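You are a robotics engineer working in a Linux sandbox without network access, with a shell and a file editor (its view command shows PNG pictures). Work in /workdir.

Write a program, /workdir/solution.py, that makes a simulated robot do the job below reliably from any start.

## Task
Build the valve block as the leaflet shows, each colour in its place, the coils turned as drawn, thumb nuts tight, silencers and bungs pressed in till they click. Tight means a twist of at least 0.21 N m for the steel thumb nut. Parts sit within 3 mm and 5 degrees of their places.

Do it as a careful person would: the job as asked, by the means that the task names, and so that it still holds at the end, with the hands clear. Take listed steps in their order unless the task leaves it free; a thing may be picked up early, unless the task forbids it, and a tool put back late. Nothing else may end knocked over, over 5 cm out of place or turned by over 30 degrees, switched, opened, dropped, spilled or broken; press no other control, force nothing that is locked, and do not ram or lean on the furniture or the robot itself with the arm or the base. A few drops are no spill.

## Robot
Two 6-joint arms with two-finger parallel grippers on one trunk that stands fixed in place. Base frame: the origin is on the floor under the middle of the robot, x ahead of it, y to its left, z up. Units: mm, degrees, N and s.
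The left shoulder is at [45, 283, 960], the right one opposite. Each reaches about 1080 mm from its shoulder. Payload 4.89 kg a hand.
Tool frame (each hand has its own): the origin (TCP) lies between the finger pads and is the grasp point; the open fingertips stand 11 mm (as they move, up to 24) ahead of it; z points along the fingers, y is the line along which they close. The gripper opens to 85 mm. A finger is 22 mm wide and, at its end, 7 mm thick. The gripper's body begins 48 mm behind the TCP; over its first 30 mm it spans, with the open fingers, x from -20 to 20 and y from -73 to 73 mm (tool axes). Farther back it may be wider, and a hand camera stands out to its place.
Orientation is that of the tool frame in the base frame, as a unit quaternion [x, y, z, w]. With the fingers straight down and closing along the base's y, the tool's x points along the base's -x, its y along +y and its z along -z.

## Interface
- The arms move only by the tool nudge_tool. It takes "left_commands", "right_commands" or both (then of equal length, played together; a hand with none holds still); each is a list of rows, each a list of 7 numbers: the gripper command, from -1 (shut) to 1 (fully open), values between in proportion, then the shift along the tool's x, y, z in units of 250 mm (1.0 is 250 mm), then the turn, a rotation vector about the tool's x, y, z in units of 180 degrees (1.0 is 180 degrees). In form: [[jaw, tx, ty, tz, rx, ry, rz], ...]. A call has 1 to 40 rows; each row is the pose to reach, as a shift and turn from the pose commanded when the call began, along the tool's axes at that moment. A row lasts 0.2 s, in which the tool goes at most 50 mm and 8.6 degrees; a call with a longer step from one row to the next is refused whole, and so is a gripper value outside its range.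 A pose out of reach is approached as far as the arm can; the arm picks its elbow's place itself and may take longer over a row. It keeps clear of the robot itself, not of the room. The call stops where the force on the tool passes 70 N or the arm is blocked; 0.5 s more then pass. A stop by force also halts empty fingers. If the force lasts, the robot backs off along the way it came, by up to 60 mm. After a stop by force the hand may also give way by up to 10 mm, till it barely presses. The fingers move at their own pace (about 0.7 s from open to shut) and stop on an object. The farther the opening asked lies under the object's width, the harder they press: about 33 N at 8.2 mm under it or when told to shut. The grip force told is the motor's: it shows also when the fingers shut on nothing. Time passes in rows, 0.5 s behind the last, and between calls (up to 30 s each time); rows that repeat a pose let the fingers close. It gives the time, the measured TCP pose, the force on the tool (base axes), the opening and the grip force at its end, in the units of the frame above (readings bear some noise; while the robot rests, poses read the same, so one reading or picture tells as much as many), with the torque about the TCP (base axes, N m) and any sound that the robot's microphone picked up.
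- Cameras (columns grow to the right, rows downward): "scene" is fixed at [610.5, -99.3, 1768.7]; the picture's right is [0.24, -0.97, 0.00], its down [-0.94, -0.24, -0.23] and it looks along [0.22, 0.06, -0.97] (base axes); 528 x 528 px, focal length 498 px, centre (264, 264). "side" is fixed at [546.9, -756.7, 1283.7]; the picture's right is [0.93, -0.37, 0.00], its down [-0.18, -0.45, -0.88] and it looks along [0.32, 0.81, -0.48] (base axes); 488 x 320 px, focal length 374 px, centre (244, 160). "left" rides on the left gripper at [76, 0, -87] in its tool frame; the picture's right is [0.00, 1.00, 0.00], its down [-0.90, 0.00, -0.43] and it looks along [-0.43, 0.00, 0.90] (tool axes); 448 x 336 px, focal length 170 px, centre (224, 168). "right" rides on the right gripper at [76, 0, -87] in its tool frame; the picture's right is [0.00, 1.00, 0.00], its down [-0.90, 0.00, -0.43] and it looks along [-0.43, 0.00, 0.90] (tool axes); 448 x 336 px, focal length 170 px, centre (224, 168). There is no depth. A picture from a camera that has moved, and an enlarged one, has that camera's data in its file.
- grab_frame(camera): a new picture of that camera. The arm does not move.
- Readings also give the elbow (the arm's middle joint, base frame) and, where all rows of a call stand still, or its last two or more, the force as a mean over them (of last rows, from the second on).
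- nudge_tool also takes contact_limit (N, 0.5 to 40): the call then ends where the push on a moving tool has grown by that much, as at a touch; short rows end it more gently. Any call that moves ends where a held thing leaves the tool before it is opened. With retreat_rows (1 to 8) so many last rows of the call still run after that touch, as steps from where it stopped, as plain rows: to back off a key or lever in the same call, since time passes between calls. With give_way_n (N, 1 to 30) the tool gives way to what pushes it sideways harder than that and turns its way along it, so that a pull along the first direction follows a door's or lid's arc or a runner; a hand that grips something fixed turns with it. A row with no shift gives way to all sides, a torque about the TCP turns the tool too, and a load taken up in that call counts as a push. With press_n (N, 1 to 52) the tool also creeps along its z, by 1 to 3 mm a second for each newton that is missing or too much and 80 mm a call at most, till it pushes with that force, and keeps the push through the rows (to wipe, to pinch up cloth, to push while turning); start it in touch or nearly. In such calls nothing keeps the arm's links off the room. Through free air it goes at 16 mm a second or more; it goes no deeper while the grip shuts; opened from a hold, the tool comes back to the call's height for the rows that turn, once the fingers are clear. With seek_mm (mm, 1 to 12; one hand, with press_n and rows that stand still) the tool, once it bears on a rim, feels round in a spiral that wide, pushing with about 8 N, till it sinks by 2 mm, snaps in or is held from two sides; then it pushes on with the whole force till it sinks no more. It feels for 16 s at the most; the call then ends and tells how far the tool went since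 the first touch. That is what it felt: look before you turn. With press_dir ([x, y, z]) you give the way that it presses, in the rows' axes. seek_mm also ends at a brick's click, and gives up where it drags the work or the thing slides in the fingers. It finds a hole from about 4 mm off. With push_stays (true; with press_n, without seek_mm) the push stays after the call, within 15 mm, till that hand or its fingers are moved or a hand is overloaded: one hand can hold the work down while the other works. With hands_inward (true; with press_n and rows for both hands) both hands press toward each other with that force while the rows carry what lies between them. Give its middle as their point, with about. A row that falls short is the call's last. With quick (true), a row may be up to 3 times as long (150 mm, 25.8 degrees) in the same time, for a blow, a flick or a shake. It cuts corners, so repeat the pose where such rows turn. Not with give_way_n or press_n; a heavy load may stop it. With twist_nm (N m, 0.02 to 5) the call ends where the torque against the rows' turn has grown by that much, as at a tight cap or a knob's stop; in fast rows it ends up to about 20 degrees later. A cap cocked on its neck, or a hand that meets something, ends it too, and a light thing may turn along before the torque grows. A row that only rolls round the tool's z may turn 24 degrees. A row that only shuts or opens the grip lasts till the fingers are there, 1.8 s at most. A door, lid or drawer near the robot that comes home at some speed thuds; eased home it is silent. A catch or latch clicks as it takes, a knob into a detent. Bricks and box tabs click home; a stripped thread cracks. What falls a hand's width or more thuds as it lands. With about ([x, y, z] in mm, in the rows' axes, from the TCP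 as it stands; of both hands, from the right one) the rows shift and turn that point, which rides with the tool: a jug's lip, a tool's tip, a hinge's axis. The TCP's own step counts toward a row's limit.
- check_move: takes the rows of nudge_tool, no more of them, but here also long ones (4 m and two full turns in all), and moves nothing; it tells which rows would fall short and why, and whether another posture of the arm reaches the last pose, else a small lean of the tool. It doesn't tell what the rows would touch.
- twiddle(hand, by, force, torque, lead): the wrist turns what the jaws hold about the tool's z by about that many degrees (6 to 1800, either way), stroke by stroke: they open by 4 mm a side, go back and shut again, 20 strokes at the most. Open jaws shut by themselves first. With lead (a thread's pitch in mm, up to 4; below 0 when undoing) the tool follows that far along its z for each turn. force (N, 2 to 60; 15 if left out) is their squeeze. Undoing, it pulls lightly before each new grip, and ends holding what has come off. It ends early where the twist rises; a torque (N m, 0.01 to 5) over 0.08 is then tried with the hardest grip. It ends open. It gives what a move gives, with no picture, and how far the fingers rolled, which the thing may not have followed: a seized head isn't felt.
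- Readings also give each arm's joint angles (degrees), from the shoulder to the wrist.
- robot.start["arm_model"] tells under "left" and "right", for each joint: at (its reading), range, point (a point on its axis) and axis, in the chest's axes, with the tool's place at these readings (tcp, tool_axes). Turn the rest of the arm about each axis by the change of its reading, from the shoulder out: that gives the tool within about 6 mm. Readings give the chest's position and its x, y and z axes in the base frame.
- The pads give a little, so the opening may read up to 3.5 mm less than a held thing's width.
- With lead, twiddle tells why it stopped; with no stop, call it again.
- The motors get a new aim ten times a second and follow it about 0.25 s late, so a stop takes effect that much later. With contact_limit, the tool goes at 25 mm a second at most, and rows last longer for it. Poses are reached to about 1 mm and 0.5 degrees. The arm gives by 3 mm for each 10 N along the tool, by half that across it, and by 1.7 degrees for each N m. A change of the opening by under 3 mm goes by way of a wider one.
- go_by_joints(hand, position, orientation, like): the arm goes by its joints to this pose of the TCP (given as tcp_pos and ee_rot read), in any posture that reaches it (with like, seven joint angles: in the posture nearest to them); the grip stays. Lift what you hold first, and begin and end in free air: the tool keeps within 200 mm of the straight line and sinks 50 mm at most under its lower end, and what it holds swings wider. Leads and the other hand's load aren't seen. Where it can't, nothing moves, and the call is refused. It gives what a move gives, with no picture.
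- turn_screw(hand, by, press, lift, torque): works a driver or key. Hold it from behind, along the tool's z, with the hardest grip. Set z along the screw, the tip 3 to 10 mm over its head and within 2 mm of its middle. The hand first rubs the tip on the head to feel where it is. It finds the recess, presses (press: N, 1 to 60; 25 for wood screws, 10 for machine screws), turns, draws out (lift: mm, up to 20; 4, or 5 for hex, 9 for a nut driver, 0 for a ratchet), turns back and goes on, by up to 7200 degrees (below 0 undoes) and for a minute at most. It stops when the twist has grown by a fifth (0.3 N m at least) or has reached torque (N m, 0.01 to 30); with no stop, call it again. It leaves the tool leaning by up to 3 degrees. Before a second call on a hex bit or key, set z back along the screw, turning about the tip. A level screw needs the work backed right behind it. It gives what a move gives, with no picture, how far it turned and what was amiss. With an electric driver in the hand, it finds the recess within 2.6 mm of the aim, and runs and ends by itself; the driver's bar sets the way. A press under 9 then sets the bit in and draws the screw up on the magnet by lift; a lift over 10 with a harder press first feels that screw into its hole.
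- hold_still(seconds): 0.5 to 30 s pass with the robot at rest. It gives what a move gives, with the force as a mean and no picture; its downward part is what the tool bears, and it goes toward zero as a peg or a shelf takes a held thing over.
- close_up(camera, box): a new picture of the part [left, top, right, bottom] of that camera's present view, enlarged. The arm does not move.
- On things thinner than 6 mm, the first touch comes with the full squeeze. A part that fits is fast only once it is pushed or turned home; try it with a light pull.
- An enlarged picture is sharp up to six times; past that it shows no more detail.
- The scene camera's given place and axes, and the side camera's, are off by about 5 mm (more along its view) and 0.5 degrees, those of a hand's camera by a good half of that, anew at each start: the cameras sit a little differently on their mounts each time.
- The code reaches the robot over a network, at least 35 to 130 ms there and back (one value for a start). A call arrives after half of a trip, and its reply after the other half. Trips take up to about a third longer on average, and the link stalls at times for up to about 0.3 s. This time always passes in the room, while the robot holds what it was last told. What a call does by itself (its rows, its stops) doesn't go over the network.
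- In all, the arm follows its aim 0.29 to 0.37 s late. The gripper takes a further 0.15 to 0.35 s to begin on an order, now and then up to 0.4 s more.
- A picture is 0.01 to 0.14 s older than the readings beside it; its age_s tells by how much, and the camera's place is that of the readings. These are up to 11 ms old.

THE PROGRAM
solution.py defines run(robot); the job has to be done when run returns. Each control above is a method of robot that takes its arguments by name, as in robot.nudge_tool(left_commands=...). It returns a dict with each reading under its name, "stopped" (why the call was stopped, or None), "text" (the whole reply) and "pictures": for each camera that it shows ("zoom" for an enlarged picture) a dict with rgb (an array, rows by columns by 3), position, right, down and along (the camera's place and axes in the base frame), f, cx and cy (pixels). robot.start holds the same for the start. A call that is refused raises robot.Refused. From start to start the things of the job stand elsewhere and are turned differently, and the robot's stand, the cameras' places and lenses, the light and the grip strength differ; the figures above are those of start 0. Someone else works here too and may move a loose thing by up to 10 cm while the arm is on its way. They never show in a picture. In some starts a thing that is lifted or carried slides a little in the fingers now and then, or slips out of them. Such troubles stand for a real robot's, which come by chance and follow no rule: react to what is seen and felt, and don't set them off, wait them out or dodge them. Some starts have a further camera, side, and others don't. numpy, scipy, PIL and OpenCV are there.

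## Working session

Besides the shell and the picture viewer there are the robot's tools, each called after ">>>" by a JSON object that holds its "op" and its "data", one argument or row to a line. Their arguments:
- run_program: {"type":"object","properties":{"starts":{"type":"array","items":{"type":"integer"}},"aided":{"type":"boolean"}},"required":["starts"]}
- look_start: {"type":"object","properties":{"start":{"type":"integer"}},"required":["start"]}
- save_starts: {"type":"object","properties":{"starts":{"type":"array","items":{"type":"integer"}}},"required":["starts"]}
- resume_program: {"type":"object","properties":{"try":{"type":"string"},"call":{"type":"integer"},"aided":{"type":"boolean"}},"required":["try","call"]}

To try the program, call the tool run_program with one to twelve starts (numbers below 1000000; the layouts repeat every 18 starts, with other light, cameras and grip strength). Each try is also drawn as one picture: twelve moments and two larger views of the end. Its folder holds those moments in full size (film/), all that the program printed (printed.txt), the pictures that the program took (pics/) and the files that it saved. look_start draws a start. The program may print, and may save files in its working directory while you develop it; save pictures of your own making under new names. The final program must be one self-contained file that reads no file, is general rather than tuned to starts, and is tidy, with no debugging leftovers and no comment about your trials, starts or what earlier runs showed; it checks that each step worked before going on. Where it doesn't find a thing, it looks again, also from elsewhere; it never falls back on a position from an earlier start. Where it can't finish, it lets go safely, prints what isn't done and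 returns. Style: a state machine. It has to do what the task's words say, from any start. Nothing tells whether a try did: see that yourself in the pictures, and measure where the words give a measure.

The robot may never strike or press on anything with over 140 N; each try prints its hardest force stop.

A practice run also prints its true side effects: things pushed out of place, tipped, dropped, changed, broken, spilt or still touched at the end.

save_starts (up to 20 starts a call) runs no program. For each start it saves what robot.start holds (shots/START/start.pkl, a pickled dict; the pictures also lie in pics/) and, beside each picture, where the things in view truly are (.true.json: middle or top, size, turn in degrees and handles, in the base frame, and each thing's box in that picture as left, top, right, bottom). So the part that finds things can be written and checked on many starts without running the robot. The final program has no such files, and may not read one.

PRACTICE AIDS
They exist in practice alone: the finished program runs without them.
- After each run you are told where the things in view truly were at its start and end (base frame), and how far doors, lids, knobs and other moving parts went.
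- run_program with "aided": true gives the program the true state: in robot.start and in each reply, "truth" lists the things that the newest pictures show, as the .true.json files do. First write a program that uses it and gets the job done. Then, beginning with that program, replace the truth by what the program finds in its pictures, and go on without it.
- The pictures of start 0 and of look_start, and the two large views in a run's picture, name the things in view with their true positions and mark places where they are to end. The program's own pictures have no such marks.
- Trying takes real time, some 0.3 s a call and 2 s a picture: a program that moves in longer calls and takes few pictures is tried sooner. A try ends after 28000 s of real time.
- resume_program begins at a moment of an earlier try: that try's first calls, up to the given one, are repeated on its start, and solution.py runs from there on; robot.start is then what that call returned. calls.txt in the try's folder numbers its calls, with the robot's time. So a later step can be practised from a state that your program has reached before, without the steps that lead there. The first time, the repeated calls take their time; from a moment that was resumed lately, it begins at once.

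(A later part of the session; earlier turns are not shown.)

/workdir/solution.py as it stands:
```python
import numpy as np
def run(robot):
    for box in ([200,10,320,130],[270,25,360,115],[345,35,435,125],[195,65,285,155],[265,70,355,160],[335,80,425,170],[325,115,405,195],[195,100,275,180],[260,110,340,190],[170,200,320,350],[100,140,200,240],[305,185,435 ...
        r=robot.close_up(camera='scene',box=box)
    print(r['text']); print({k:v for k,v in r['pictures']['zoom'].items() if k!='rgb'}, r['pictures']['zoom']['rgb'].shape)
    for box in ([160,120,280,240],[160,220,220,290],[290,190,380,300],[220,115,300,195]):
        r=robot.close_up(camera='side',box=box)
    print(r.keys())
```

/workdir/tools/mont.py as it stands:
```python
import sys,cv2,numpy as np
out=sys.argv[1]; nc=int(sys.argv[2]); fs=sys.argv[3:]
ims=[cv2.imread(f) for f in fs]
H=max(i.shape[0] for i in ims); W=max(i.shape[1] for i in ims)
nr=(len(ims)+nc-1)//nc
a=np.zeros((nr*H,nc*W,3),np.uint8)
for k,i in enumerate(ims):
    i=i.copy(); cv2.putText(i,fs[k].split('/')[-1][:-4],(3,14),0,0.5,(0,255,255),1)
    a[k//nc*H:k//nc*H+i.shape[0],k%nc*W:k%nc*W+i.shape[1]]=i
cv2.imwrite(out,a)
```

View /tmp/a.png

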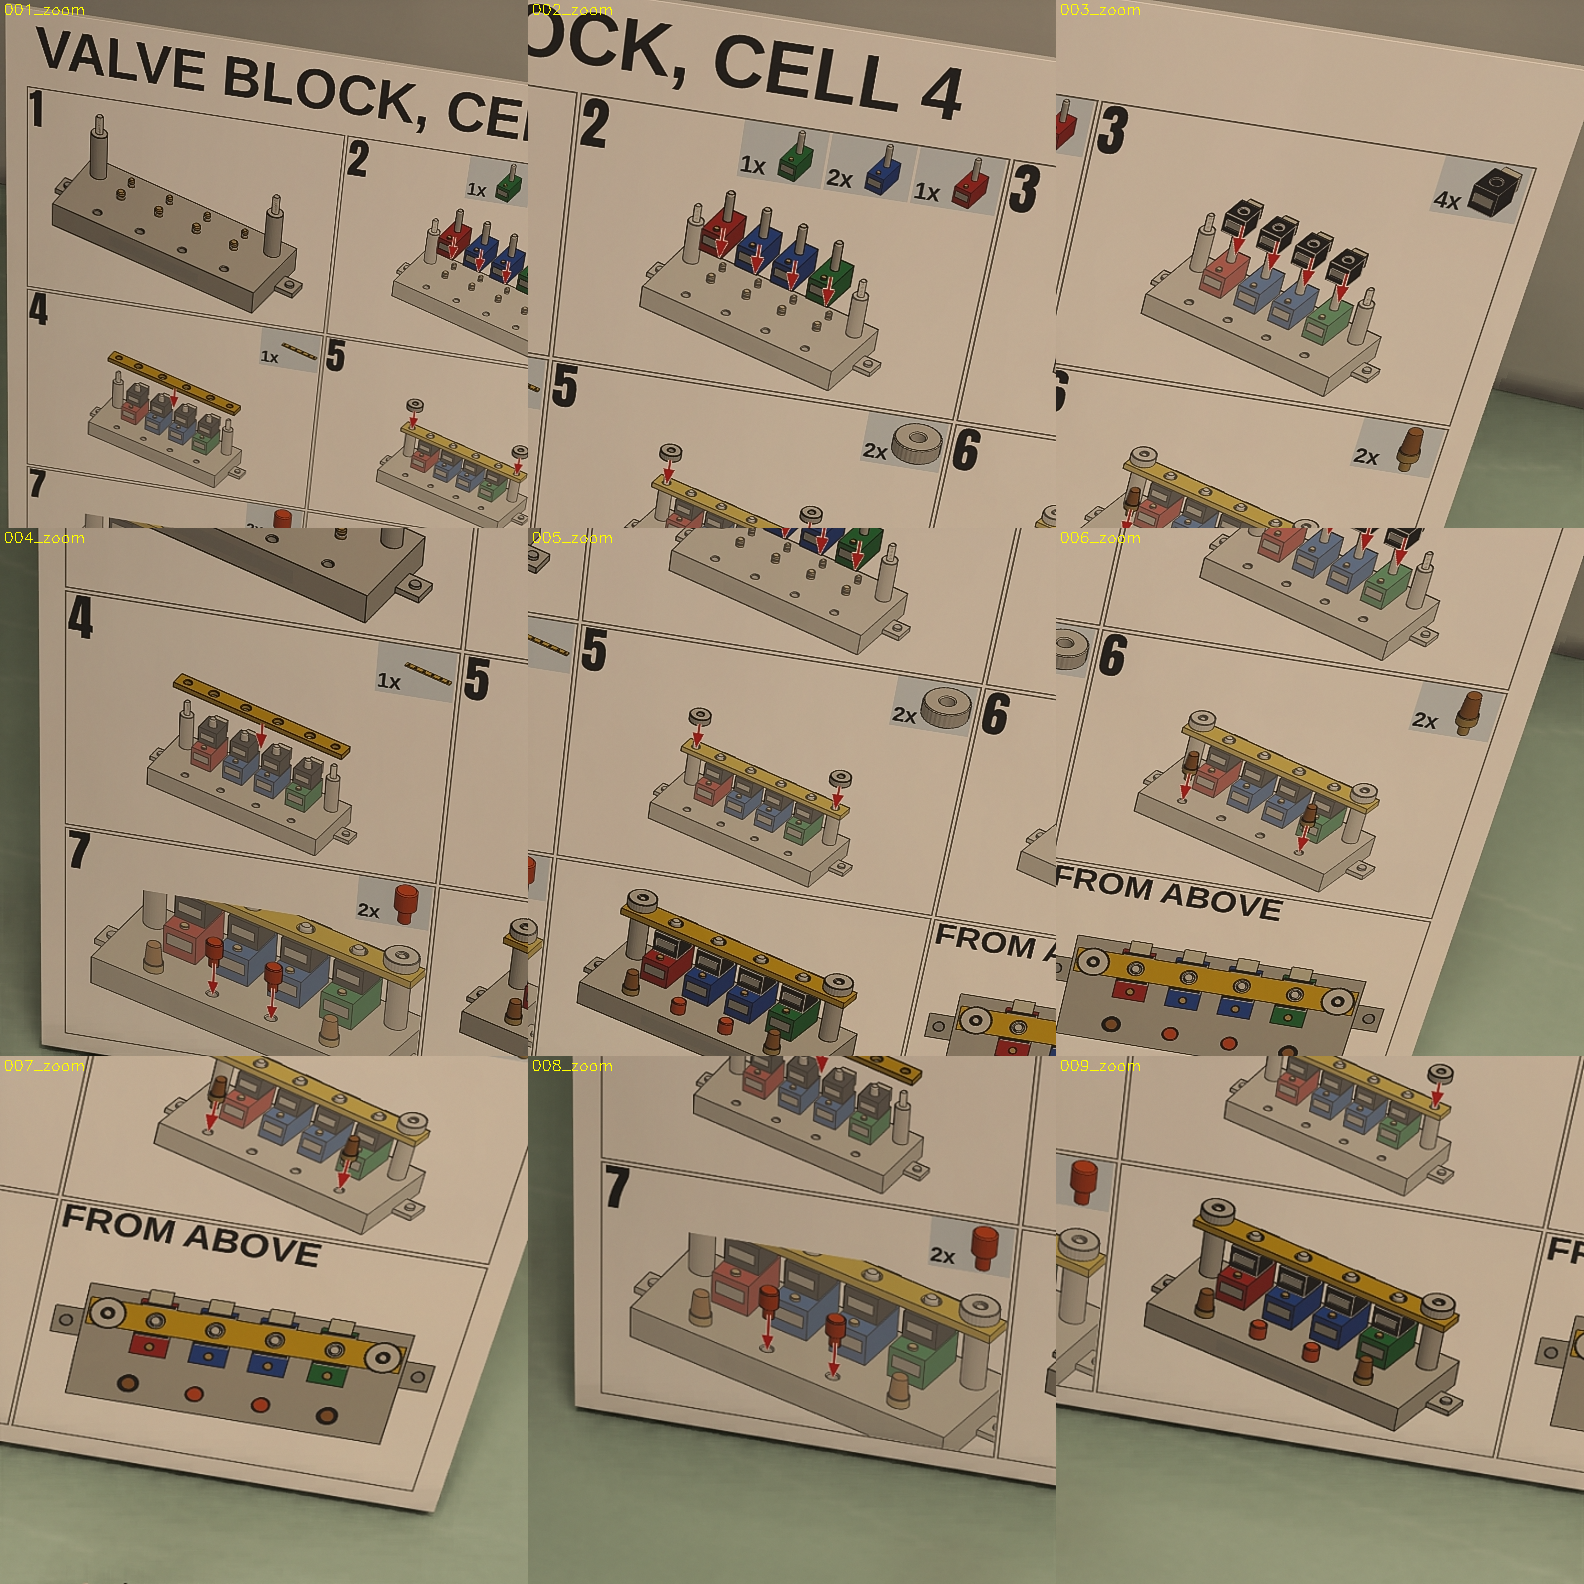

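View /tmp/b.png

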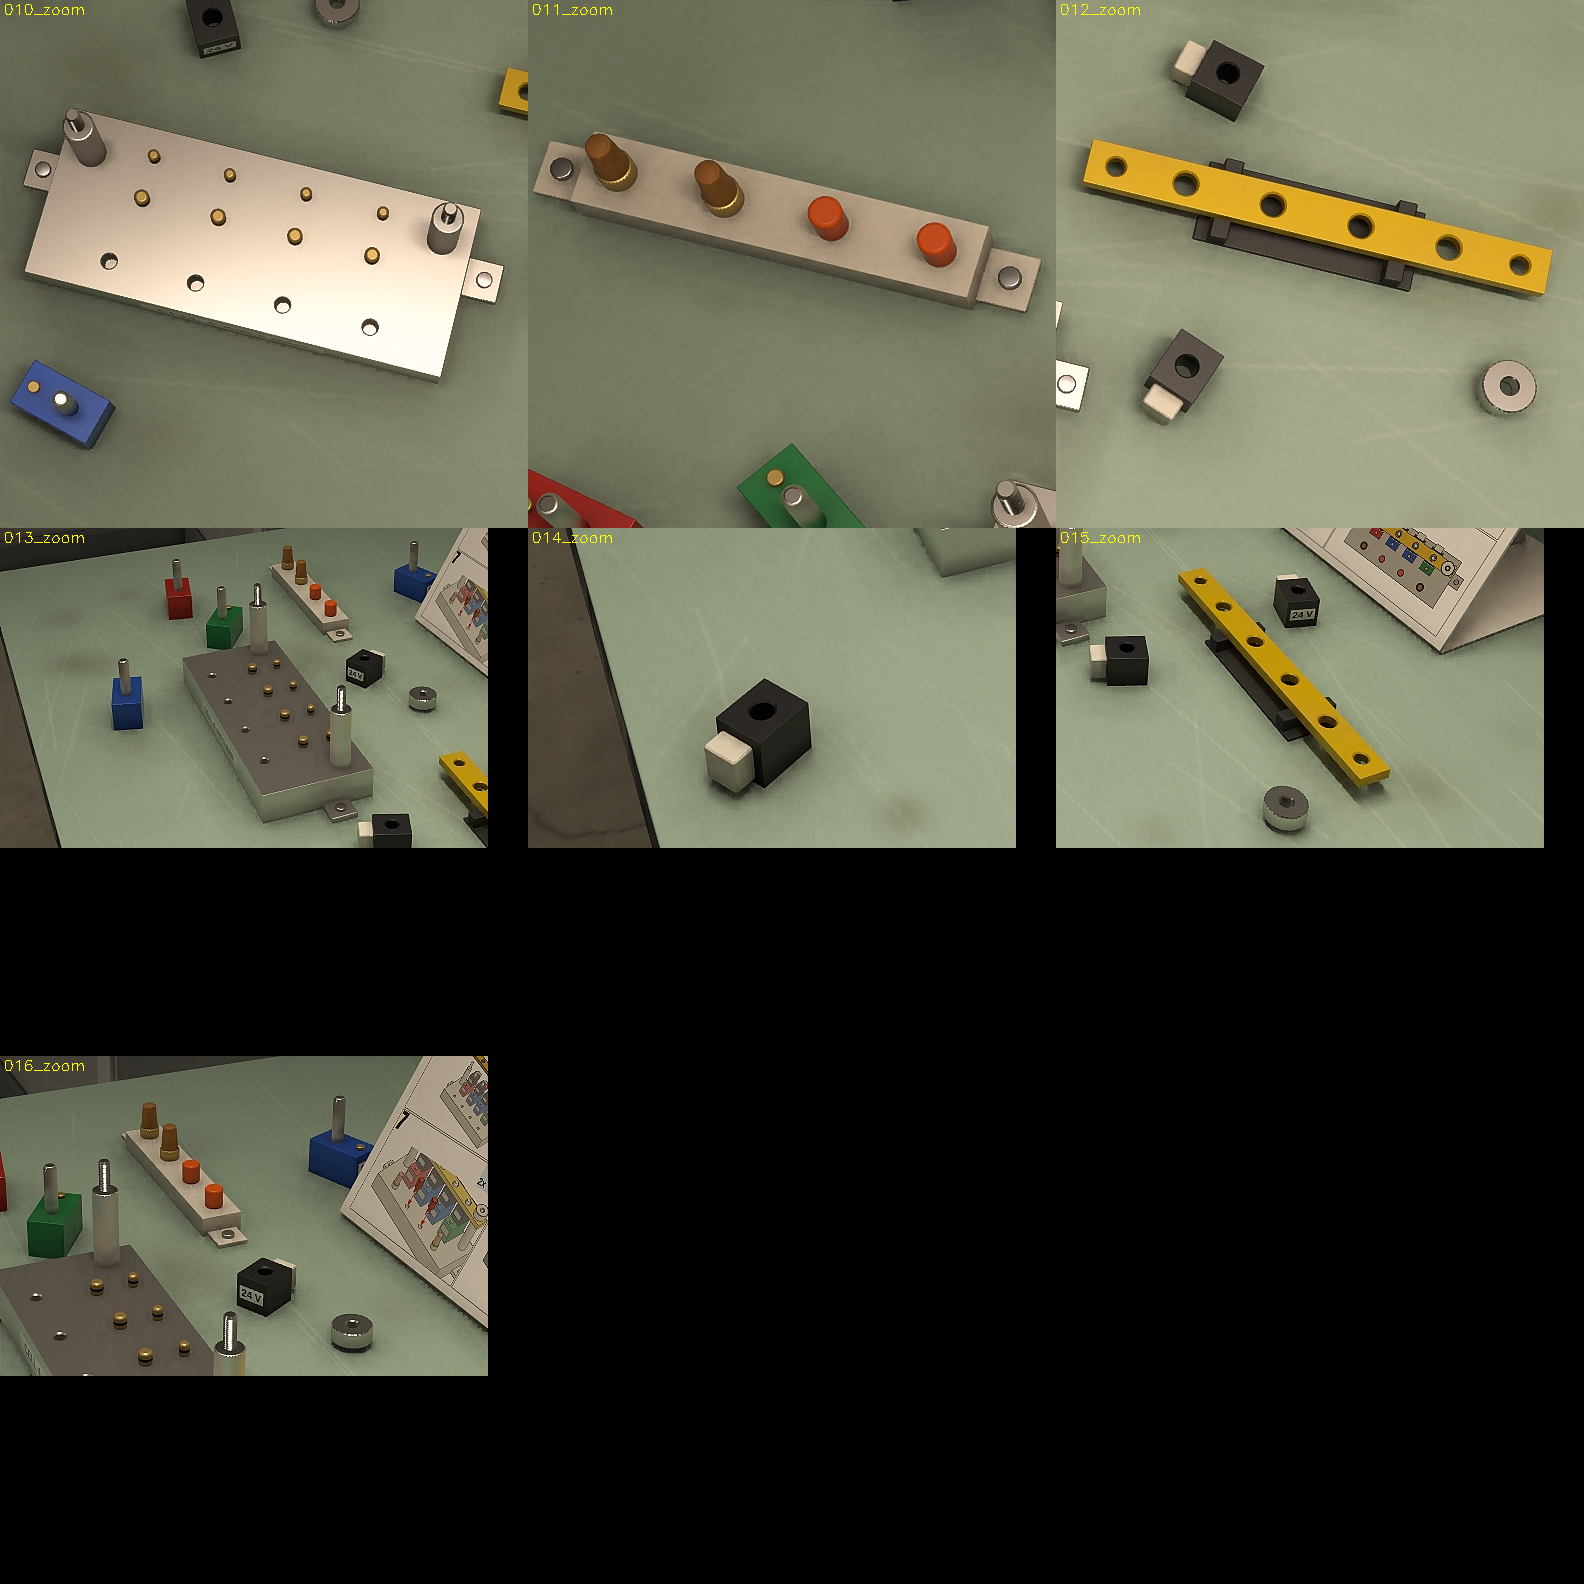

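>>> {"op": "look_start", "data": {
  "start": 7
}}

```text
t: 0.0
left_tcp_pos: [539.8, 474.5, 1055.6]
left_ee_rot: [0.0, 1.0, 0.0, 0.0]
left_force: [-0.2, 0.4, -0.4]
left_moment: [-0.01, 0.01, -0.01]
left_grip_width: 85.0
left_gripper_force: 0.1
left_joint angles: [-22.6, -2.5, 0.0, 105.3, 102.8, 90.0, -22.6]
left_elbow: [48.1, 403.2, 1383.7]
right_tcp_pos: [558.7, -45.3, 1027.8]
right_ee_rot: [0.001, 1.0, 0.0, 0.0]
right_force: [1.3, -0.8, 0.3]
right_moment: [0.03, -0.01, -0.04]
right_grip_width: 85.1
right_gripper_force: 0.0
right_joint angles: [24.5, 17.6, 0.0, 86.4, 104.1, 90.0, 24.5]
right_elbow: [173.7, -359.3, 1366.4]
chest position: [-0.1, -0.1, 959.9]
chest axes: [[1.0, -0.0004, 0.0], [0.0004, 1.0, 0.0], [0.0, 0.0, 1.0]]
pictures: runs/003_start7/pics/000_scene.png, runs/003_start7/pics/000_right.png, runs/003_start7/pics/000_left.png, runs/003_start7/pics/000_side.png
```

View /workdir/runs/002_start0/film.png

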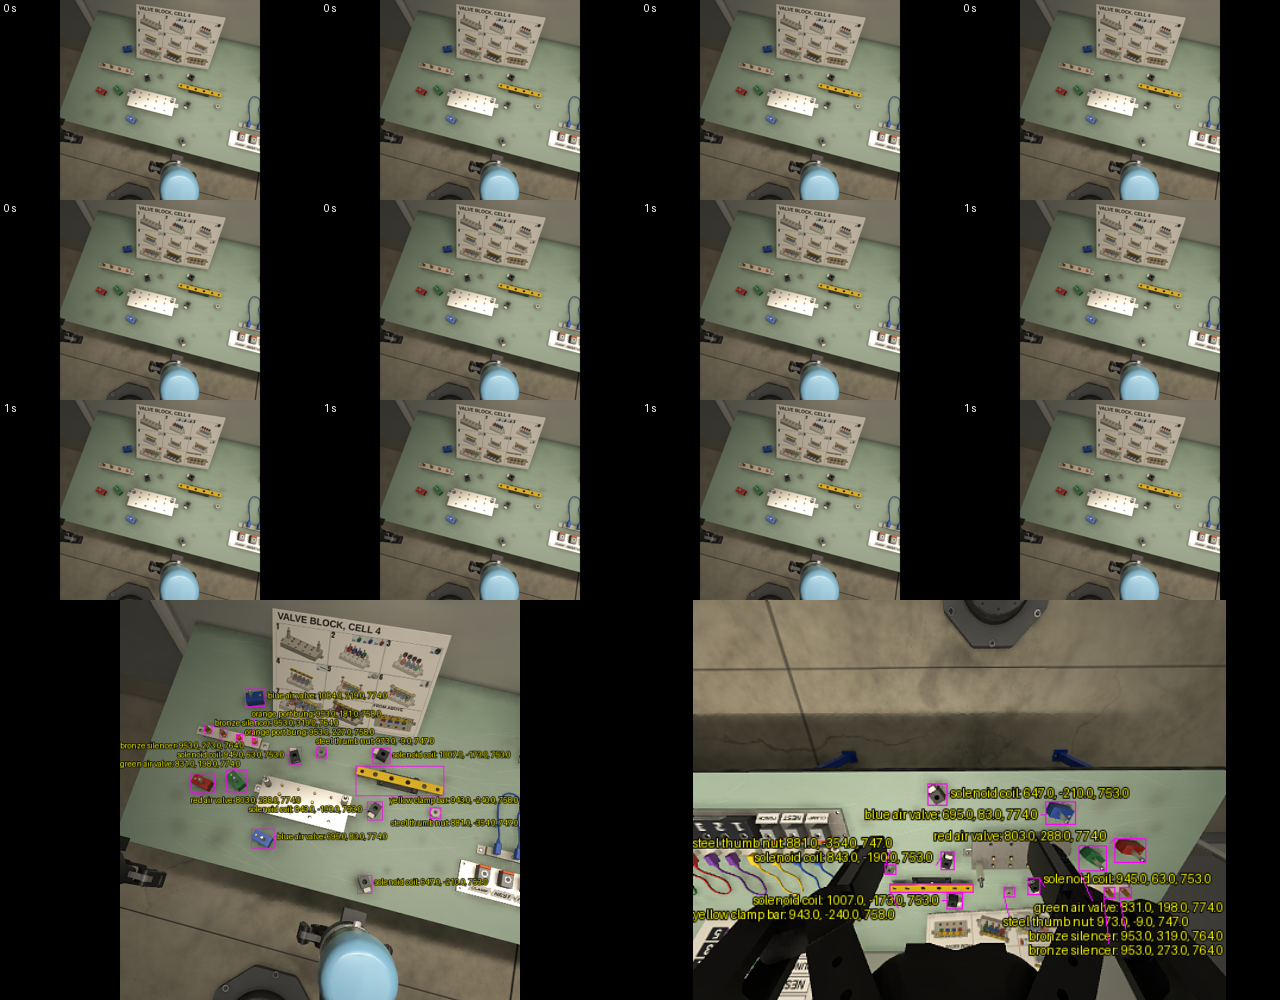

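```bash
cd /workdir; grep -ho '{"name": "[^"]*\(leaflet\|plug\)[^}]*}' shots/*/pics/*.true.json; mkdir -p exp; cat > exp/lib.py <<'E'
import time, pickle
import numpy as np, cv2
from scipy.spatial.transform import Rotation as Rot

def pose(R, p):
    T=np.eye(4); T[:3,:3]=R; T[:3,3]=p; return T
def rz(a): return Rot.from_euler('z',a,degrees=True).as_matrix()
def ry(a): return Rot.from_euler('y',a,degrees=True).as_matrix()
def rx(a): return Rot.from_euler('x',a,degrees=True).as_matrix()
DOWN=np.diag([-1.,1,-1])
def down(p,yaw=0,tilt=0):
    return pose(rz(yaw)@ry(-tilt)@DOWN,p)
class Bot:
    def __init__(s,robot):
        s.r=robot; s.last=robot.start; s.log=[]
        if 'left_tcp_pos' not in s.last: s.last=robot.hold_still(seconds=0.5)
        s.jaw={h:(-1 if s.last[h+'_gripper_force']>3 else min(1,s.last[h+'_grip_width']/42.5-1)) for h in('left','right')}
    def T(s,h): return pose(Rot.from_quat(s.last[h+'_ee_rot']).as_matrix(),s.last[h+'_tcp_pos'])
    def show(s,h,tag=''):
        r=s.last
        extra=[l for l in r['text'].split('\n') if not l.startswith(('left_','right_','chest','t:'))]
        print(tag,'t',r['t'],r[h+'_tcp_pos'],r[h+'_ee_rot'],'F',r[h+'_force'],'M',r[h+'_moment'],'w',r[h+'_grip_width'],r[h+'_gripper_force'],'stop',r['stopped'],extra)
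    def rows(s,h,rows,**k):
        t=time.time()
        s.last=s.r.nudge_tool(**{h+'_commands':[[float(x) for x in r] for r in rows]},**k)
        s.show(h,'  [%d rows %.1fs]'%(len(rows),time.time()-t))
        return s.last
    def move(s,h,T,step=45,hold=0,**k):
        D=np.linalg.inv(s.T(h))@T
        rv=Rot.from_matrix(D[:3,:3]).as_rotvec(degrees=True); d=D[:3,3]
        n=int(max(1,np.ceil(np.linalg.norm(d)/step),np.ceil(np.linalg.norm(rv)/8)))
        return s.rows(h,[[s.jaw[h],*(d*min(i,n)/n/250),*(rv*min(i,n)/n/180)] for i in range(1,n+1+hold)],**k)
    def shift(s,h,d,**k):
        T=s.T(h); T[:3,3]+=d; return s.move(h,T,**k)
    def grip(s,h,w):
        s.jaw[h]=w/42.5-1; return s.rows(h,[[s.jaw[h],0,0,0,0,0,0]])
    def still(s,h,n,**k): return s.rows(h,[[s.jaw[h],0,0,0,0,0,0]]*n,**k)
    def zoom(s,cam,P,z,tag=''):
        c=s.r.start['pictures'].get(cam) if cam in('scene','side') else None
        if cam in('scene','side'):
            if c is None: c=s.r.grab_frame(camera=cam)['pictures'][cam]; s.r.start['pictures'][cam]=c
            d=np.array(P)-c['position']; q=np.array([d@c['right'],d@c['down'],d@c['along']]); f=c['f']; H,W=c['rgb'].shape[:2]
        else:
            d=(np.linalg.inv(s.T(cam))@np.r_[P,1])[:3]-[76,0,-87]
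            q=np.array([d[1],d@[-.9028,0,-.43],d@[-.43,0,.9028]]); f=169.6; H,W=336,448
        u=W/2+f*q[0]/q[2]; v=H/2+f*q[1]/q[2]; w=W/z; hh=H/z
        l=min(max(u-w/2,0),W-w); t=min(max(v-hh/2,0),H-hh)
        t0=time.time()
        r=s.r.close_up(camera=cam,box=[l,t,l+w,t+hh])
        p=dict(r['pictures']['zoom']); p['cam']=cam; p['tag']=tag; p['state']={k:v for k,v in s.last.items() if k not in('pictures','arm_model')}; p['truth']=r.get('truth')
        s.log.append(p); print('  zoom',len(s.log)-1,cam,tag,'%.1fs'%(time.time()-t0))
        return p
    def save(s): pickle.dump(s.log,open('log.pkl','wb'))
E
cat > exp/e1.py <<'E'
def run(robot):
    b=Bot(robot)
    C=[810,0,770]
    b.move('right',down([500,-350,1050]))
    print(b.last['text']); print(b.last.keys(), b.last['pictures'].keys())
    for p,yaw,tilt in (([790,0,920],0,0),([790,0,920],0,0),([800,40,900],-70,0),([800,-20,900],70,0),([770,0,900],-170,0),([760,0,880],0,-20),([700,0,830],0,25),([760,150,850],-70,20)):
        T=down(p,yaw,tilt); b.move('left',T); print('want',p,Rot.from_matrix(T[:3,:3]).as_quat().round(4))
        b.zoom('left',C,1.5)
    b.save()
E
cat exp/lib.py exp/e1.py > solution.py
```

```text
{"name": "blue plug", "centre": [820.0, -523.0, 763.0], "size": [15.0, 30.0, 40.0], "yaw": 90.0, "tilt": 0, "foot_top_z": [743.0, 783.0]}
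{"name": "blue plug", "centre": [820.0, -523.0, 763.0], "size": [15.0, 30.0, 40.0], "yaw": 90.0, "tilt": 0, "foot_top_z": [743.0, 783.0], "box": [106, 182, 119, 200]}
{"name": "blue plug", "centre": [820.0, -523.0, 763.0], "size": [15.0, 30.0, 40.0], "yaw": 90.0, "tilt": 0, "foot_top_z": [743.0, 783.0], "box": [391, 86, 410, 105]}
{"name": "blue plug", "centre": [820.0, -523.0, 763.0], "size": [15.0, 30.0, 40.0], "yaw": 90.0, "tilt": 0, "foot_top_z": [743.0, 783.0], "box": [387, 248, 399, 264]}
{"name": "valve block leaflet", "centre": [749.0, 511.0, 873.0], "size": [420.0, 193.0, 265.0], "yaw": 0.0, "tilt": 0, "foot_top_z": [740.0, 1005.0], "box": [198, 121, 326, 297]}
{"name": "valve block leaflet", "centre": [749.0, 511.0, 873.0], "size": [420.0, 193.0, 265.0], "yaw": 0.0, "tilt": 0, "foot_top_z": [740.0, 1005.0], "box": [370, 118, 448, 306]}
{"name": "valve block leaflet", "centre": [749.0, 511.0, 873.0], "size": [420.0, 193.0, 265.0], "yaw": 0.0, "tilt": 0, "foot_top_z": [740.0, 1005.0], "box": [54, 0, 324, 180]}
{"name": "valve block leaflet", "centre": [749.0, 511.0, 873.0], "size": [420.0, 193.0, 265.0], "yaw": 0.0, "tilt": 0, "foot_top_z": [740.0, 1005.0], "box": [101, 106, 221, 227]}
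```

>>> {"op": "run_program", "data": {
  "starts": [0],
  "aided": true
}}

```text
start 0: the program ran to its end; ended at 26 s after 17 calls; force stops 0; side effects: none; picture: runs/004_start0/film.png
truly, at the start (base frame, mm): red air valve middle [803.0, 288.0, 774.0], turned 169.0 degrees; solenoid coil middle [1007.0, -173.0, 753.0], turned -15.0 degrees; blue air valve middle [695.0, 83.0, 774.0], turned 166.0 degrees; solenoid coil middle [843.0, -190.0, 753.0], turned 70.0 degrees; blue air valve middle [1084.0, 219.0, 774.0], turned 22.0 degrees; solenoid coil middle [945.0, 63.0, 753.0], turned -61.0 degrees; green air valve middle [831.0, 198.0, 774.0], turned 146.0 degrees; solenoid coil middle [647.0, -210.0, 753.0], turned 122.0 degrees; yellow clamp bar middle [943.0, -240.0, 758.0], turned -90.0 degrees; steel thumb nut middle [881.0, -354.0, 747.0], turned -39.0 degrees; steel thumb nut middle [973.0, -9.0, 747.0], turned 99.0 degrees; bronze silencer middle [953.0, 319.0, 764.0], turned -90.0 degrees; bronze silencer middle [953.0, 273.0, 764.0], turned -90.0 degrees; orange port bung middle [953.0, 227.0, 758.0], turned -90.0 degrees; orange port bung middle [953.0, 181.0, 758.0], turned -90.0 degrees
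truly, at the end (base frame, mm): red air valve middle [803.0, 288.0, 774.0], turned 169.0 degrees; solenoid coil middle [1007.0, -173.0, 753.0], turned -15.0 degrees; blue air valve middle [695.0, 83.0, 774.0], turned 166.0 degrees; solenoid coil middle [843.0, -190.0, 753.0], turned 70.0 degrees; blue air valve middle [1084.0, 219.0, 774.0], turned 22.0 degrees; solenoid coil middle [945.0, 63.0, 753.0], turned -61.0 degrees; green air valve middle [831.0, 198.0, 774.0], turned 146.0 degrees; solenoid coil middle [647.0, -210.0, 753.0], turned 122.0 degrees; yellow clamp bar middle [943.0, -240.0, 758.0], turned -90.0 degrees; steel thumb nut middle [881.0, -354.0, 747.0], turned -39.0 degrees; steel thumb nut middle [973.0, -9.0, 747.0], turned 99.0 degrees; bronze silencer middle [953.0, 319.0, 764.0], turned -90.0 degrees; bronze silencer middle [953.0, 273.0, 764.0], turned -90.0 degrees; orange port bung middle [953.0, 227.0, 758.0], turned -90.0 degrees; orange port bung middle [953.0, 181.0, 758.0], turned -90.0 degrees; valve block leaflet middle [1160.0, -46.0, 873.0], turned -86.0 degrees
'right_grip_width', 'right_gripper_force', 'right_joint angles', 'right_elbow', "right joints allow a turn about the tool's z of", 'chest position', 'chest axes', 'truth', 'pictures']) dict_keys([])
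  [9 rows 2.1s] t 4.3 [788.4, 0.0, 919.7] [0.0, 1.0, 0.001, -0.001] F [0.3, 0.1, 0.4] M [0.0, 0.0, -0.01] w 85.2 0.1 stop None ["left joints allow a turn about the tool's z of: [190.0, -150.0]"]
want [790, 0, 920] [0. 1. 0. 0.]
  zoom 0 left  0.9s
  [1 rows 1.0s] t 5.4 [791.3, -0.3, 919.5] [0.0, 1.0, 0.0, 0.0] F [-0.4, 0.0, 0.5] M [0.0, -0.01, 0.0] w 85.2 0.0 stop None ["left joints allow a turn about the tool's z of: [190.0, -150.0]"]
want [790, 0, 920] [0. 1. 0. 0.]
  zoom 1 left  0.9s
  [9 rows 2.0s] t 8.1 [801.1, 41.0, 900.9] [0.574, 0.819, 0.001, 0.003] F [0.1, 0.8, 0.2] M [-0.03, 0.01, 0.03] w 85.2 0.0 stop None ["left joints allow a turn about the tool's z of: [120.0, -220.0]"]
want [800, 40, 900] [0.5736 0.8192 0.     0.    ]
  zoom 2 left  0.8s
  [18 rows 3.3s] t 12.6 [799.4, -20.2, 900.1] [-0.573, 0.82, 0.0, -0.001] F [0.3, -0.5, 0.1] M [-0.05, -0.01, 0.0] w 85.2 0.0 stop None ["left joints allow a turn about the tool's z of: [260.0, -80.0]"]
want [800, -20, 900] [-0.5736  0.8192  0.      0.    ]
  zoom 3 left  1.1s
  [16 rows 2.7s] t 15.9 [778.6, -5.9, 899.6] [0.974, -0.227, -0.001, -0.001] F [-0.7, -0.9, -0.5] M [0.01, 0.04, 0.0] w 85.2 0.0 stop None ['left hand out of reach, approached as far as the arm can: row 12 (row 12: joint 6 at its end (1 is at the shoulder); short by 1.0 mm and 6.0 degrees)', "left joints allow a turn about the tool's z of: [350.0, 0.0]"]
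want [770, 0, 900] [0.9962 0.0872 0.     0.    ]
  zoom 4 left  0.8s
  [20 rows 4.1s] t 20.8 [759.7, -0.1, 880.2] [-0.002, 0.984, -0.005, -0.176] F [0.2, -1.1, 0.6] M [-0.01, -0.01, 0.02] w 85.2 0.1 stop None ["left joints allow a turn about the tool's z of: [190.0, -150.0]"]
want [760, 0, 880] [ 0.      0.9848  0.     -0.1736]
  zoom 5 left  1.0s
  [6 rows 2.0s] t 22.8 [700.7, -0.4, 831.1] [0.001, 0.976, 0.001, 0.216] F [-0.2, -0.2, 0.3] M [0.01, 0.02, 0.01] w 85.2 0.2 stop None ["left joints allow a turn about the tool's z of: [200.0, -150.0]"]
want [700, 0, 830] [0.     0.9763 0.     0.2164]
  zoom 6 left  0.7s
  [9 rows 2.6s] t 25.5 [758.5, 151.8, 849.0] [0.565, 0.806, -0.099, 0.144] F [1.6, 0.0, -0.6] M [-0.04, 0.0, -0.04] w 85.2 0.1 stop None ["left joints allow a turn about the tool's z of: [110.0, -240.0]"]
want [760, 150, 850] [ 0.5649  0.8067 -0.0996  0.1422]
  zoom 7 left  1.0s
```

```bash
cd /workdir; head -30 runs/004_start0/printed.txt | cut -c1-250; ls runs/004_start0; python3 tools/mont.py /tmp/a.png 3 $(ls runs/004_start0/pics/*zoom*.png)
```

```text
  [5 rows 1.7s] t 1.8 [498.8, -350.6, 1049.1] [0.0, 1.0, 0.002, 0.001] F [-0.1, -0.7, 0.3] M [0.08, 0.03, -0.01] w 85.1 0.0 stop None ["right joints allow a turn about the tool's z of: [180.0, -160.0]"]
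t: 1.8
left_tcp_pos: [555.8, 229.5, 1079.1]
left_ee_rot: [0.0, 1.0, 0.0, 0.0]
left_force: [-0.4, 0.3, 0.2]
left_moment: [0.02, 0.0, 0.0]
left_grip_width: 85.2
left_gripper_force: 0.1
left_joint angles: [6.4, 3.6, 0.0, 95.7, 99.3, 90.0, 6.4]
left_elbow: [85.3, 410.2, 1384.4]
right_tcp_pos: [498.8, -350.6, 1049.1]
right_ee_rot: [0.0, 1.0, 0.002, 0.001]
right_force: [-0.1, -0.7, 0.3]
right_moment: [0.08, 0.03, -0.01]
right_grip_width: 85.1
right_gripper_force: 0.0
right_joint angles: [-8.7, -7.9, 0.0, 111.1, 103.3, 89.8, -8.7]
right_elbow: [5.3, -403.8, 1380.0]
right joints allow a turn about the tool's z of: [180.0, -160.0]
chest position: [-0.0, 0.0, 960.1]
chest axes: [[1.0, -0.0001, 0.0], [0.0001, 1.0, 0.0], [0.0, 0.0, 1.0]]
dict_keys(['stopped', 'text', 't', 'left_tcp_pos', 'left_ee_rot', 'left_force', 'left_moment', 'left_grip_width', 'left_gripper_force', 'left_joint angles', 'left_elbow', 'right_tcp_pos', 'right_ee_rot', 'right_force', 'right_moment', 'right_grip_wid
  [9 rows 2.1s] t 4.3 [788.4, 0.0, 919.7] [0.0, 1.0, 0.001, -0.001] F [0.3, 0.1, 0.4] M [0.0, 0.0, -0.01] w 85.2 0.1 stop None ["left joints allow a turn about the tool's z of: [190.0, -150.0]"]
want [790, 0, 920] [0. 1. 0. 0.]
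  zoom 0 left  0.9s
  [1 rows 1.0s] t 5.4 [791.3, -0.3, 919.5] [0.0, 1.0, 0.0, 0.0] F [-0.4, 0.0, 0.5] M [0.0, -0.01, 0.0] w 85.2 0.0 stop None ["left joints allow a turn about the tool's z of: [190.0, -150.0]"]
want [790, 0, 920] [0. 1. 0. 0.]
  zoom 1 left  0.9s
  [9 rows 2.0s] t 8.1 [801.1, 41.0, 900.9] [0.574, 0.819, 0.001, 0.003] F [0.1, 0.8, 0.2] M [-0.03, 0.01, 0.03] w 85.2 0.0 stop None ["left joints allow a turn about the tool's z of: [120.0, -220.0]"]
want [800, 40, 900] [0.5736 0.8192 0.     0.    ]
calls.txt
film
film.png
log.pkl
pics
printed.txt
solution.py
```

View /tmp/a.png

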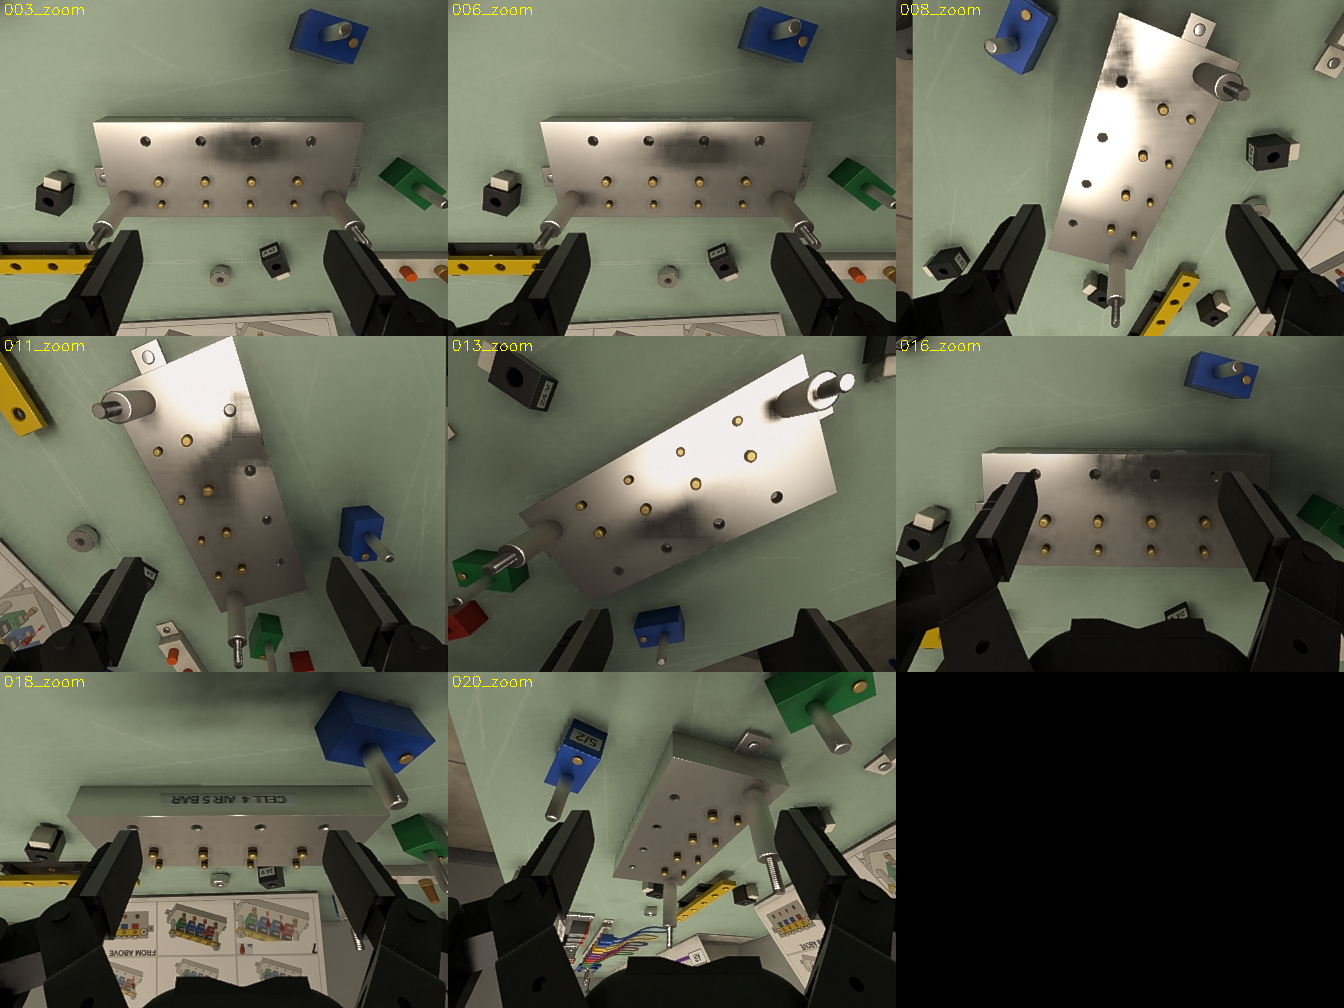

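```bash
cd /workdir; cat > /tmp/m.py <<'E'
import pickle,numpy as np,json
L=pickle.load(open('runs/004_start0/log.pkl','rb'))
def tri(obs,L=L):
    A=np.zeros((3,3));b=np.zeros(3)
    for i,u,v in obs:
        c={k:np.array(x) for k,x in L[i].items() if k in('position','right','down','along','f','cx','cy')}; d=c['along']+c['right']*(u-c['cx'])/c['f']+c['down']*(v-c['cy'])/c['f']; d/=np.linalg.norm(d)
        M=np.eye(3)-np.outer(d,d); A+=M;b+=M@c['position']
    return np.linalg.solve(A,b).round(1)
print('port',tri([(0,311,141),(3,230,74),(4,328.5,161),(2,226,82)]))
print('port4',tri([(0,145.5,141),(3,281,227),(4,171,235),(2,177,223)]))
print('front',tri([(0,297,182),(3,187,104),(4,303,120),(2,267,110)]))
print('back',tri([(0,294,204),(3,158,115),(4,290,85),(2,295,120)]))
print('front4',tri([(0,158.5,182),(3,242,233),(4,152,197),(2,215,231)]))
print('tip',tri([(3,97,75),(4,398,46),(2,349,94),(7,330,218)]))
print('shoulder',tri([(3,116,72),(4,375,52),(2,331,86),(7,320,185)]))
print('corner',tri([(0,363,122),(4,388,156),(2,224,14)]))
print('corner',tri([(4,355,18),(2,343,63)]))
print('corner',tri([(0,93,122),(2,152,250),(4,136,264)]))
print('stem',tri([(0,344,30),(2,97,47),(3,388,222),(6,399,132),(7,104,144)]))
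print('button',tri([(0,353,42),(2,132,17),(3,365,221),(6,406,87),(7,129,88)]))
for p in L: print(p['position'],p['state']['left_tcp_pos'],p['f'],p['cx'],p['cy'],p['age_s'])
from scipy.spatial.transform import Rotation as Rot
for p in L:
    R=Rot.from_quat(p['state']['left_ee_rot']).as_matrix()
    print((R.T@(p['position']-p['state']['left_tcp_pos'])).round(2),(R.T@p['right']).round(4),(R.T@p['along']).round(4))
print(L[0]['truth'][0])
E
python3 /tmp/m.py
```

```text
port [778.8  -1.3 837. ]
port4 [778.9  -4.3 874.1]
front [ 8.141e+02 -7.000e-01  8.075e+02]
back [ 8.361e+02 -4.000e-01  8.092e+02]
front4 [802.7  -4.9 869.7]
tip [856.9 -10.4 854.8]
shoulder [857.8 -13.1 822.4]
corner [779.2  33.5 960.2]
corner [ 783.3   65.1 1114. ]
corner [773.3  -6.1 906.4]
stem [693.7  78.9 810.8]
button [699.4 101.5 776.6]
[7.1200e+02 6.0000e-01 1.0065e+03] [788.4, 0.0, 919.7] 254.4 224.3 181.3 0.105
[7.149e+02 3.000e-01 1.007e+03] [791.3, -0.3, 919.5] 254.4 223.7 184.2 0.109
[774.4 113.5 988.2] [801.1, 41.0, 900.9] 254.4 230.5 155.7 0.114
[773.3 -90.9 987.8] [799.4, -20.2, 900.1] 254.4 227.4 172.3 0.113
[846.9 -39.1 986.6] [778.6, -5.9, 899.6] 254.4 246.3 224.1 0.118
[718.2   1.4 988.4] [759.7, -0.1, 880.2] 254.4 223.0 87.6 0.115
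[5.948e+02 3.000e-01 8.777e+02] [700.7, -0.4, 831.1] 254.4 223.5 109.7 0.109
[723.4 247.8 904.8] [758.5, 151.8, 849.0] 254.4 227.4 89.4 0.114
[ 76.57   0.77 -86.65] [0.0018 1.     0.002 ] [-0.4304 -0.0011  0.9026]
[ 76.4   0.6 -87.5] [0.0019 1.     0.0012] [-4.299e-01 -2.000e-04  9.030e-01]
[ 7.693e+01  8.000e-02 -8.759e+01] [1.200e-03 9.999e-01 3.000e-04] [-4.302e-01  3.000e-04  9.027e-01]
[ 75.51   0.3  -87.58] [0.0024 1.     0.    ] [-0.4277  0.001   0.9039]
[ 75.73  -0.55 -87.18] [ 0.001   1.     -0.0016] [-0.4297  0.0018  0.903 ]
[ 76.43   0.75 -87.12] [5.0e-04 1.0e+00 1.7e-03] [-0.4301 -0.0013  0.9027]
[ 76.35   0.65 -86.93] [ 0.0034  1.     -0.0022] [-0.4314  0.0034  0.9021]
[ 7.676e+01 -3.000e-02 -8.757e+01] [ 1.5e-03  1.0e+00 -3.0e-04] [-0.4327  0.001   0.9016]
{'name': 'red air valve', 'centre': [803.0, 288.0, 774.0], 'size': [28.0, 50.0, 68.0], 'yaw': 169.0, 'tilt': 0, 'foot_top_z': [740.0, 808.0]}
```

```bash
cd /workdir; cat > exp/e1.py <<'E'
def run(robot):
    b=Bot(robot)
    C=[810,0,770]
    b.move('right',down([500,-350,1050]))
    for p,yaw,tilt,tg in (([790,0,920],0,0,[([810,60,780],3),([810,-60,780],3),([695,83,770],4)]),([790.5,0,920],0,0,[]),([800,40,900],-70,0,[([810,60,780],2),([695,83,770],3)]),([800,-20,900],70,0,[([810,-60,780],2)]),([700,0,850],0,25,[([810,60,800],2.5),([810,-60,800],2.5)]),([760,170,860],-70,20,[([810,60,800],2),([695,83,770],3)]),([900,250,860],0,20,[([953,300,770],3),([953,200,770],3)]),([910,40,900],0,20,[([945,63,755],5),([973,-9,748],6)]),([910,100,890],-70,20,[([945,63,755],5),([973,-9,748],6)]),([920,280,860],-70,20,[([953,300,770],2.5),([953,200,770],3)])):
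        T=down(p,yaw,tilt); b.move('left',T); print('want',p,Rot.from_matrix(T[:3,:3]).as_quat().round(4))
        for i in range(3 if p[0]<801 else 1):
            b.last=robot.hold_still(seconds=0.5); b.show('left')
        for P,z in tg:
            c=b.zoom('left',P,z)
            R=b.T('left')[:3,:3]
            print((R.T@(c['position']-b.T('left')[:3,3])).round(2),(R.T@c['right']).round(4),(R.T@c['along']).round(4))
    b.move('left',down([500,350,1050]))
    for p,yaw,tilt,tg in (([900,-240,880],0,10,[([943,-180,760],2.5),([943,-300,760],2.5)]),([860,-260,810],0,45,[([943,-180,760],2.5),([943,-300,760],2.5)]),([930,-300,860],70,10,[([943,-300,760],2),([943,-180,760],3),([881,-354,748],5)])):
        b.move('right',down(p,yaw,tilt)); b.last=robot.hold_still(seconds=0.5)
        for P,z in tg: b.zoom('right',P,z)
    b.move('right',down([700,-350,1000],70))
    for w in (85,45,28,0):
        b.grip('right',w); b.zoom('side',[700,-350,1060],2.)
    b.move('right',down([700,-350,1000],-20)); b.zoom('side',[700,-350,1060],1.6)
    b.save()
E
cat exp/lib.py exp/e1.py > solution.py
```

```text
(no output)
```

>>> {"op": "run_program", "data": {
  "starts": [0],
  "aided": true
}}

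```text
start 0: the program ran to its end; ended at 77 s after 76 calls; force stops 0; side effects: none; picture: runs/005_start0/film.png
truly, at the start (base frame, mm): red air valve middle [803.0, 288.0, 774.0], turned 169.0 degrees; solenoid coil middle [1007.0, -173.0, 753.0], turned -15.0 degrees; blue air valve middle [695.0, 83.0, 774.0], turned 166.0 degrees; solenoid coil middle [843.0, -190.0, 753.0], turned 70.0 degrees; blue air valve middle [1084.0, 219.0, 774.0], turned 22.0 degrees; solenoid coil middle [945.0, 63.0, 753.0], turned -61.0 degrees; green air valve middle [831.0, 198.0, 774.0], turned 146.0 degrees; solenoid coil middle [647.0, -210.0, 753.0], turned 122.0 degrees; yellow clamp bar middle [943.0, -240.0, 758.0], turned -90.0 degrees; steel thumb nut middle [881.0, -354.0, 747.0], turned -39.0 degrees; steel thumb nut middle [973.0, -9.0, 747.0], turned 99.0 degrees; bronze silencer middle [953.0, 319.0, 764.0], turned -90.0 degrees; bronze silencer middle [953.0, 273.0, 764.0], turned -90.0 degrees; orange port bung middle [953.0, 227.0, 758.0], turned -90.0 degrees; orange port bung middle [953.0, 181.0, 758.0], turned -90.0 degrees
truly, at the end (base frame, mm): red air valve middle [803.0, 288.0, 774.0], turned 169.0 degrees; solenoid coil middle [1007.0, -173.0, 753.0], turned -15.0 degrees; blue air valve middle [695.0, 83.0, 774.0], turned 166.0 degrees; solenoid coil middle [843.0, -190.0, 753.0], turned 70.0 degrees; blue air valve middle [1084.0, 219.0, 774.0], turned 22.0 degrees; solenoid coil middle [945.0, 63.0, 753.0], turned -61.0 degrees; green air valve middle [831.0, 198.0, 774.0], turned 146.0 degrees; solenoid coil middle [647.0, -210.0, 753.0], turned 122.0 degrees; yellow clamp bar middle [943.0, -240.0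, 758.0], turned -90.0 degrees; steel thumb nut middle [881.0, -354.0, 747.0], turned -39.0 degrees; steel thumb nut middle [973.0, -9.0, 747.0], turned 99.0 degrees; bronze silencer middle [953.0, 319.0, 764.0], turned -90.0 degrees; bronze silencer middle [953.0, 273.0, 764.0], turned -90.0 degrees; orange port bung middle [953.0, 227.0, 758.0], turned -90.0 degrees; orange port bung middle [953.0, 181.0, 758.0], turned -90.0 degrees; blue plug middle [820.0, -523.0, 763.0], turned 90.0 degrees
ft  0.7s
[ 76.73   0.21 -87.59] [9.e-04 1.e+00 4.e-04] [-0.4315 -0.      0.902 ]
  zoom 17 left  0.5s
[ 76.73   0.21 -87.59] [9.e-04 1.e+00 4.e-04] [-0.4315 -0.      0.902 ]
  [11 rows 2.3s] t 54.7 [497.0, 349.1, 1047.4] [0.0, 1.0, 0.0, 0.002] F [-0.8, -0.1, 0.5] M [-0.02, -0.04, 0.01] w 85.2 0.1 stop None ["left joints allow a turn about the tool's z of: [160.0, -180.0]"]
  [10 rows 2.7s] t 57.5 [903.5, -239.9, 882.3] [0.001, 0.996, -0.003, 0.085] F [1.0, 0.4, -0.6] M [0.0, 0.05, -0.02] w 85.1 0.0 stop None ["right joints allow a turn about the tool's z of: [170.0, -170.0]"]
  zoom 18 right  0.7s
  zoom 19 right  0.6s
  [5 rows 1.8s] t 60.5 [858.0, -259.5, 809.4] [0.001, 0.924, 0.002, 0.383] F [0.0, 0.0, -0.2] M [0.03, -0.02, -0.01] w 85.1 0.0 stop None ["right joints allow a turn about the tool's z of: [170.0, -170.0]"]
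  zoom 20 right  0.7s
  zoom 21 right  0.5s
  [10 rows 2.2s] t 64.5 [928.7, -297.6, 859.4] [-0.571, 0.817, 0.05, 0.07] F [0.4, 0.4, -0.1] M [-0.02, 0.01, -0.02] w 85.1 0.0 stop None ["right joints allow a turn about the tool's z of: [240.0, -100.0]"]
  zoom 22 right  1.2s
  zoom 23 right  0.6s
  zoom 24 right  0.6s
  [7 rows 2.0s] t 68.0 [697.1, -352.4, 1001.0] [-0.574, 0.819, -0.002, 0.002] F [-0.4, 0.4, -0.2] M [0.02, -0.01, 0.06] w 85.1 0.0 stop None ["right joints allow a turn about the tool's z of: [250.0, -90.0]"]
  [1 rows 0.9s] t 69.0 [697.2, -352.2, 1000.9] [-0.574, 0.819, -0.001, 0.0] F [-0.2, 0.9, 0.0] M [-0.01, -0.02, 0.01] w 85.1 0.0 stop None ["right joints allow a turn about the tool's z of: [250.0, -90.0]"]
  zoom 25 side  0.8s
  [1 rows 1.2s] t 70.7 [697.3, -352.2, 1000.9] [-0.574, 0.819, -0.001, 0.0] F [-0.4, -0.1, 0.8] M [0.03, -0.03, 0.03] w 45.3 0.1 stop None ["right joints allow a turn about the tool's z of: [250.0, -90.0]"]
  zoom 26 side  1.0s
  [1 rows 1.3s] t 72.2 [697.3, -352.2, 1000.9] [-0.574, 0.819, -0.001, 0.0] F [0.1, 0.2, -0.6] M [-0.03, -0.03, 0.0] w 28.5 0.0 stop None ["right joints allow a turn about the tool's z of: [250.0, -90.0]"]
  zoom 27 side  0.8s
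  [1 rows 1.1s] t 73.8 [697.3, -352.2, 1000.9] [-0.574, 0.819, -0.001, 0.0] F [-0.4, -0.7, -0.5] M [-0.02, -0.02, 0.01] w 0.1 25.0 stop None ["right joints allow a turn about the tool's z of: [250.0, -90.0]"]
  zoom 28 side  0.8s
  [12 rows 2.9s] t 77.1 [702.2, -350.0, 998.8] [0.173, 0.985, 0.002, 0.001] F [0.4, -0.7, -0.7] M [0.0, 0.01, 0.02] w 0.1 24.0 stop None ["right joints allow a turn about the tool's z of: [160.0, -190.0]"]
  zoom 29 side  1.1s
```

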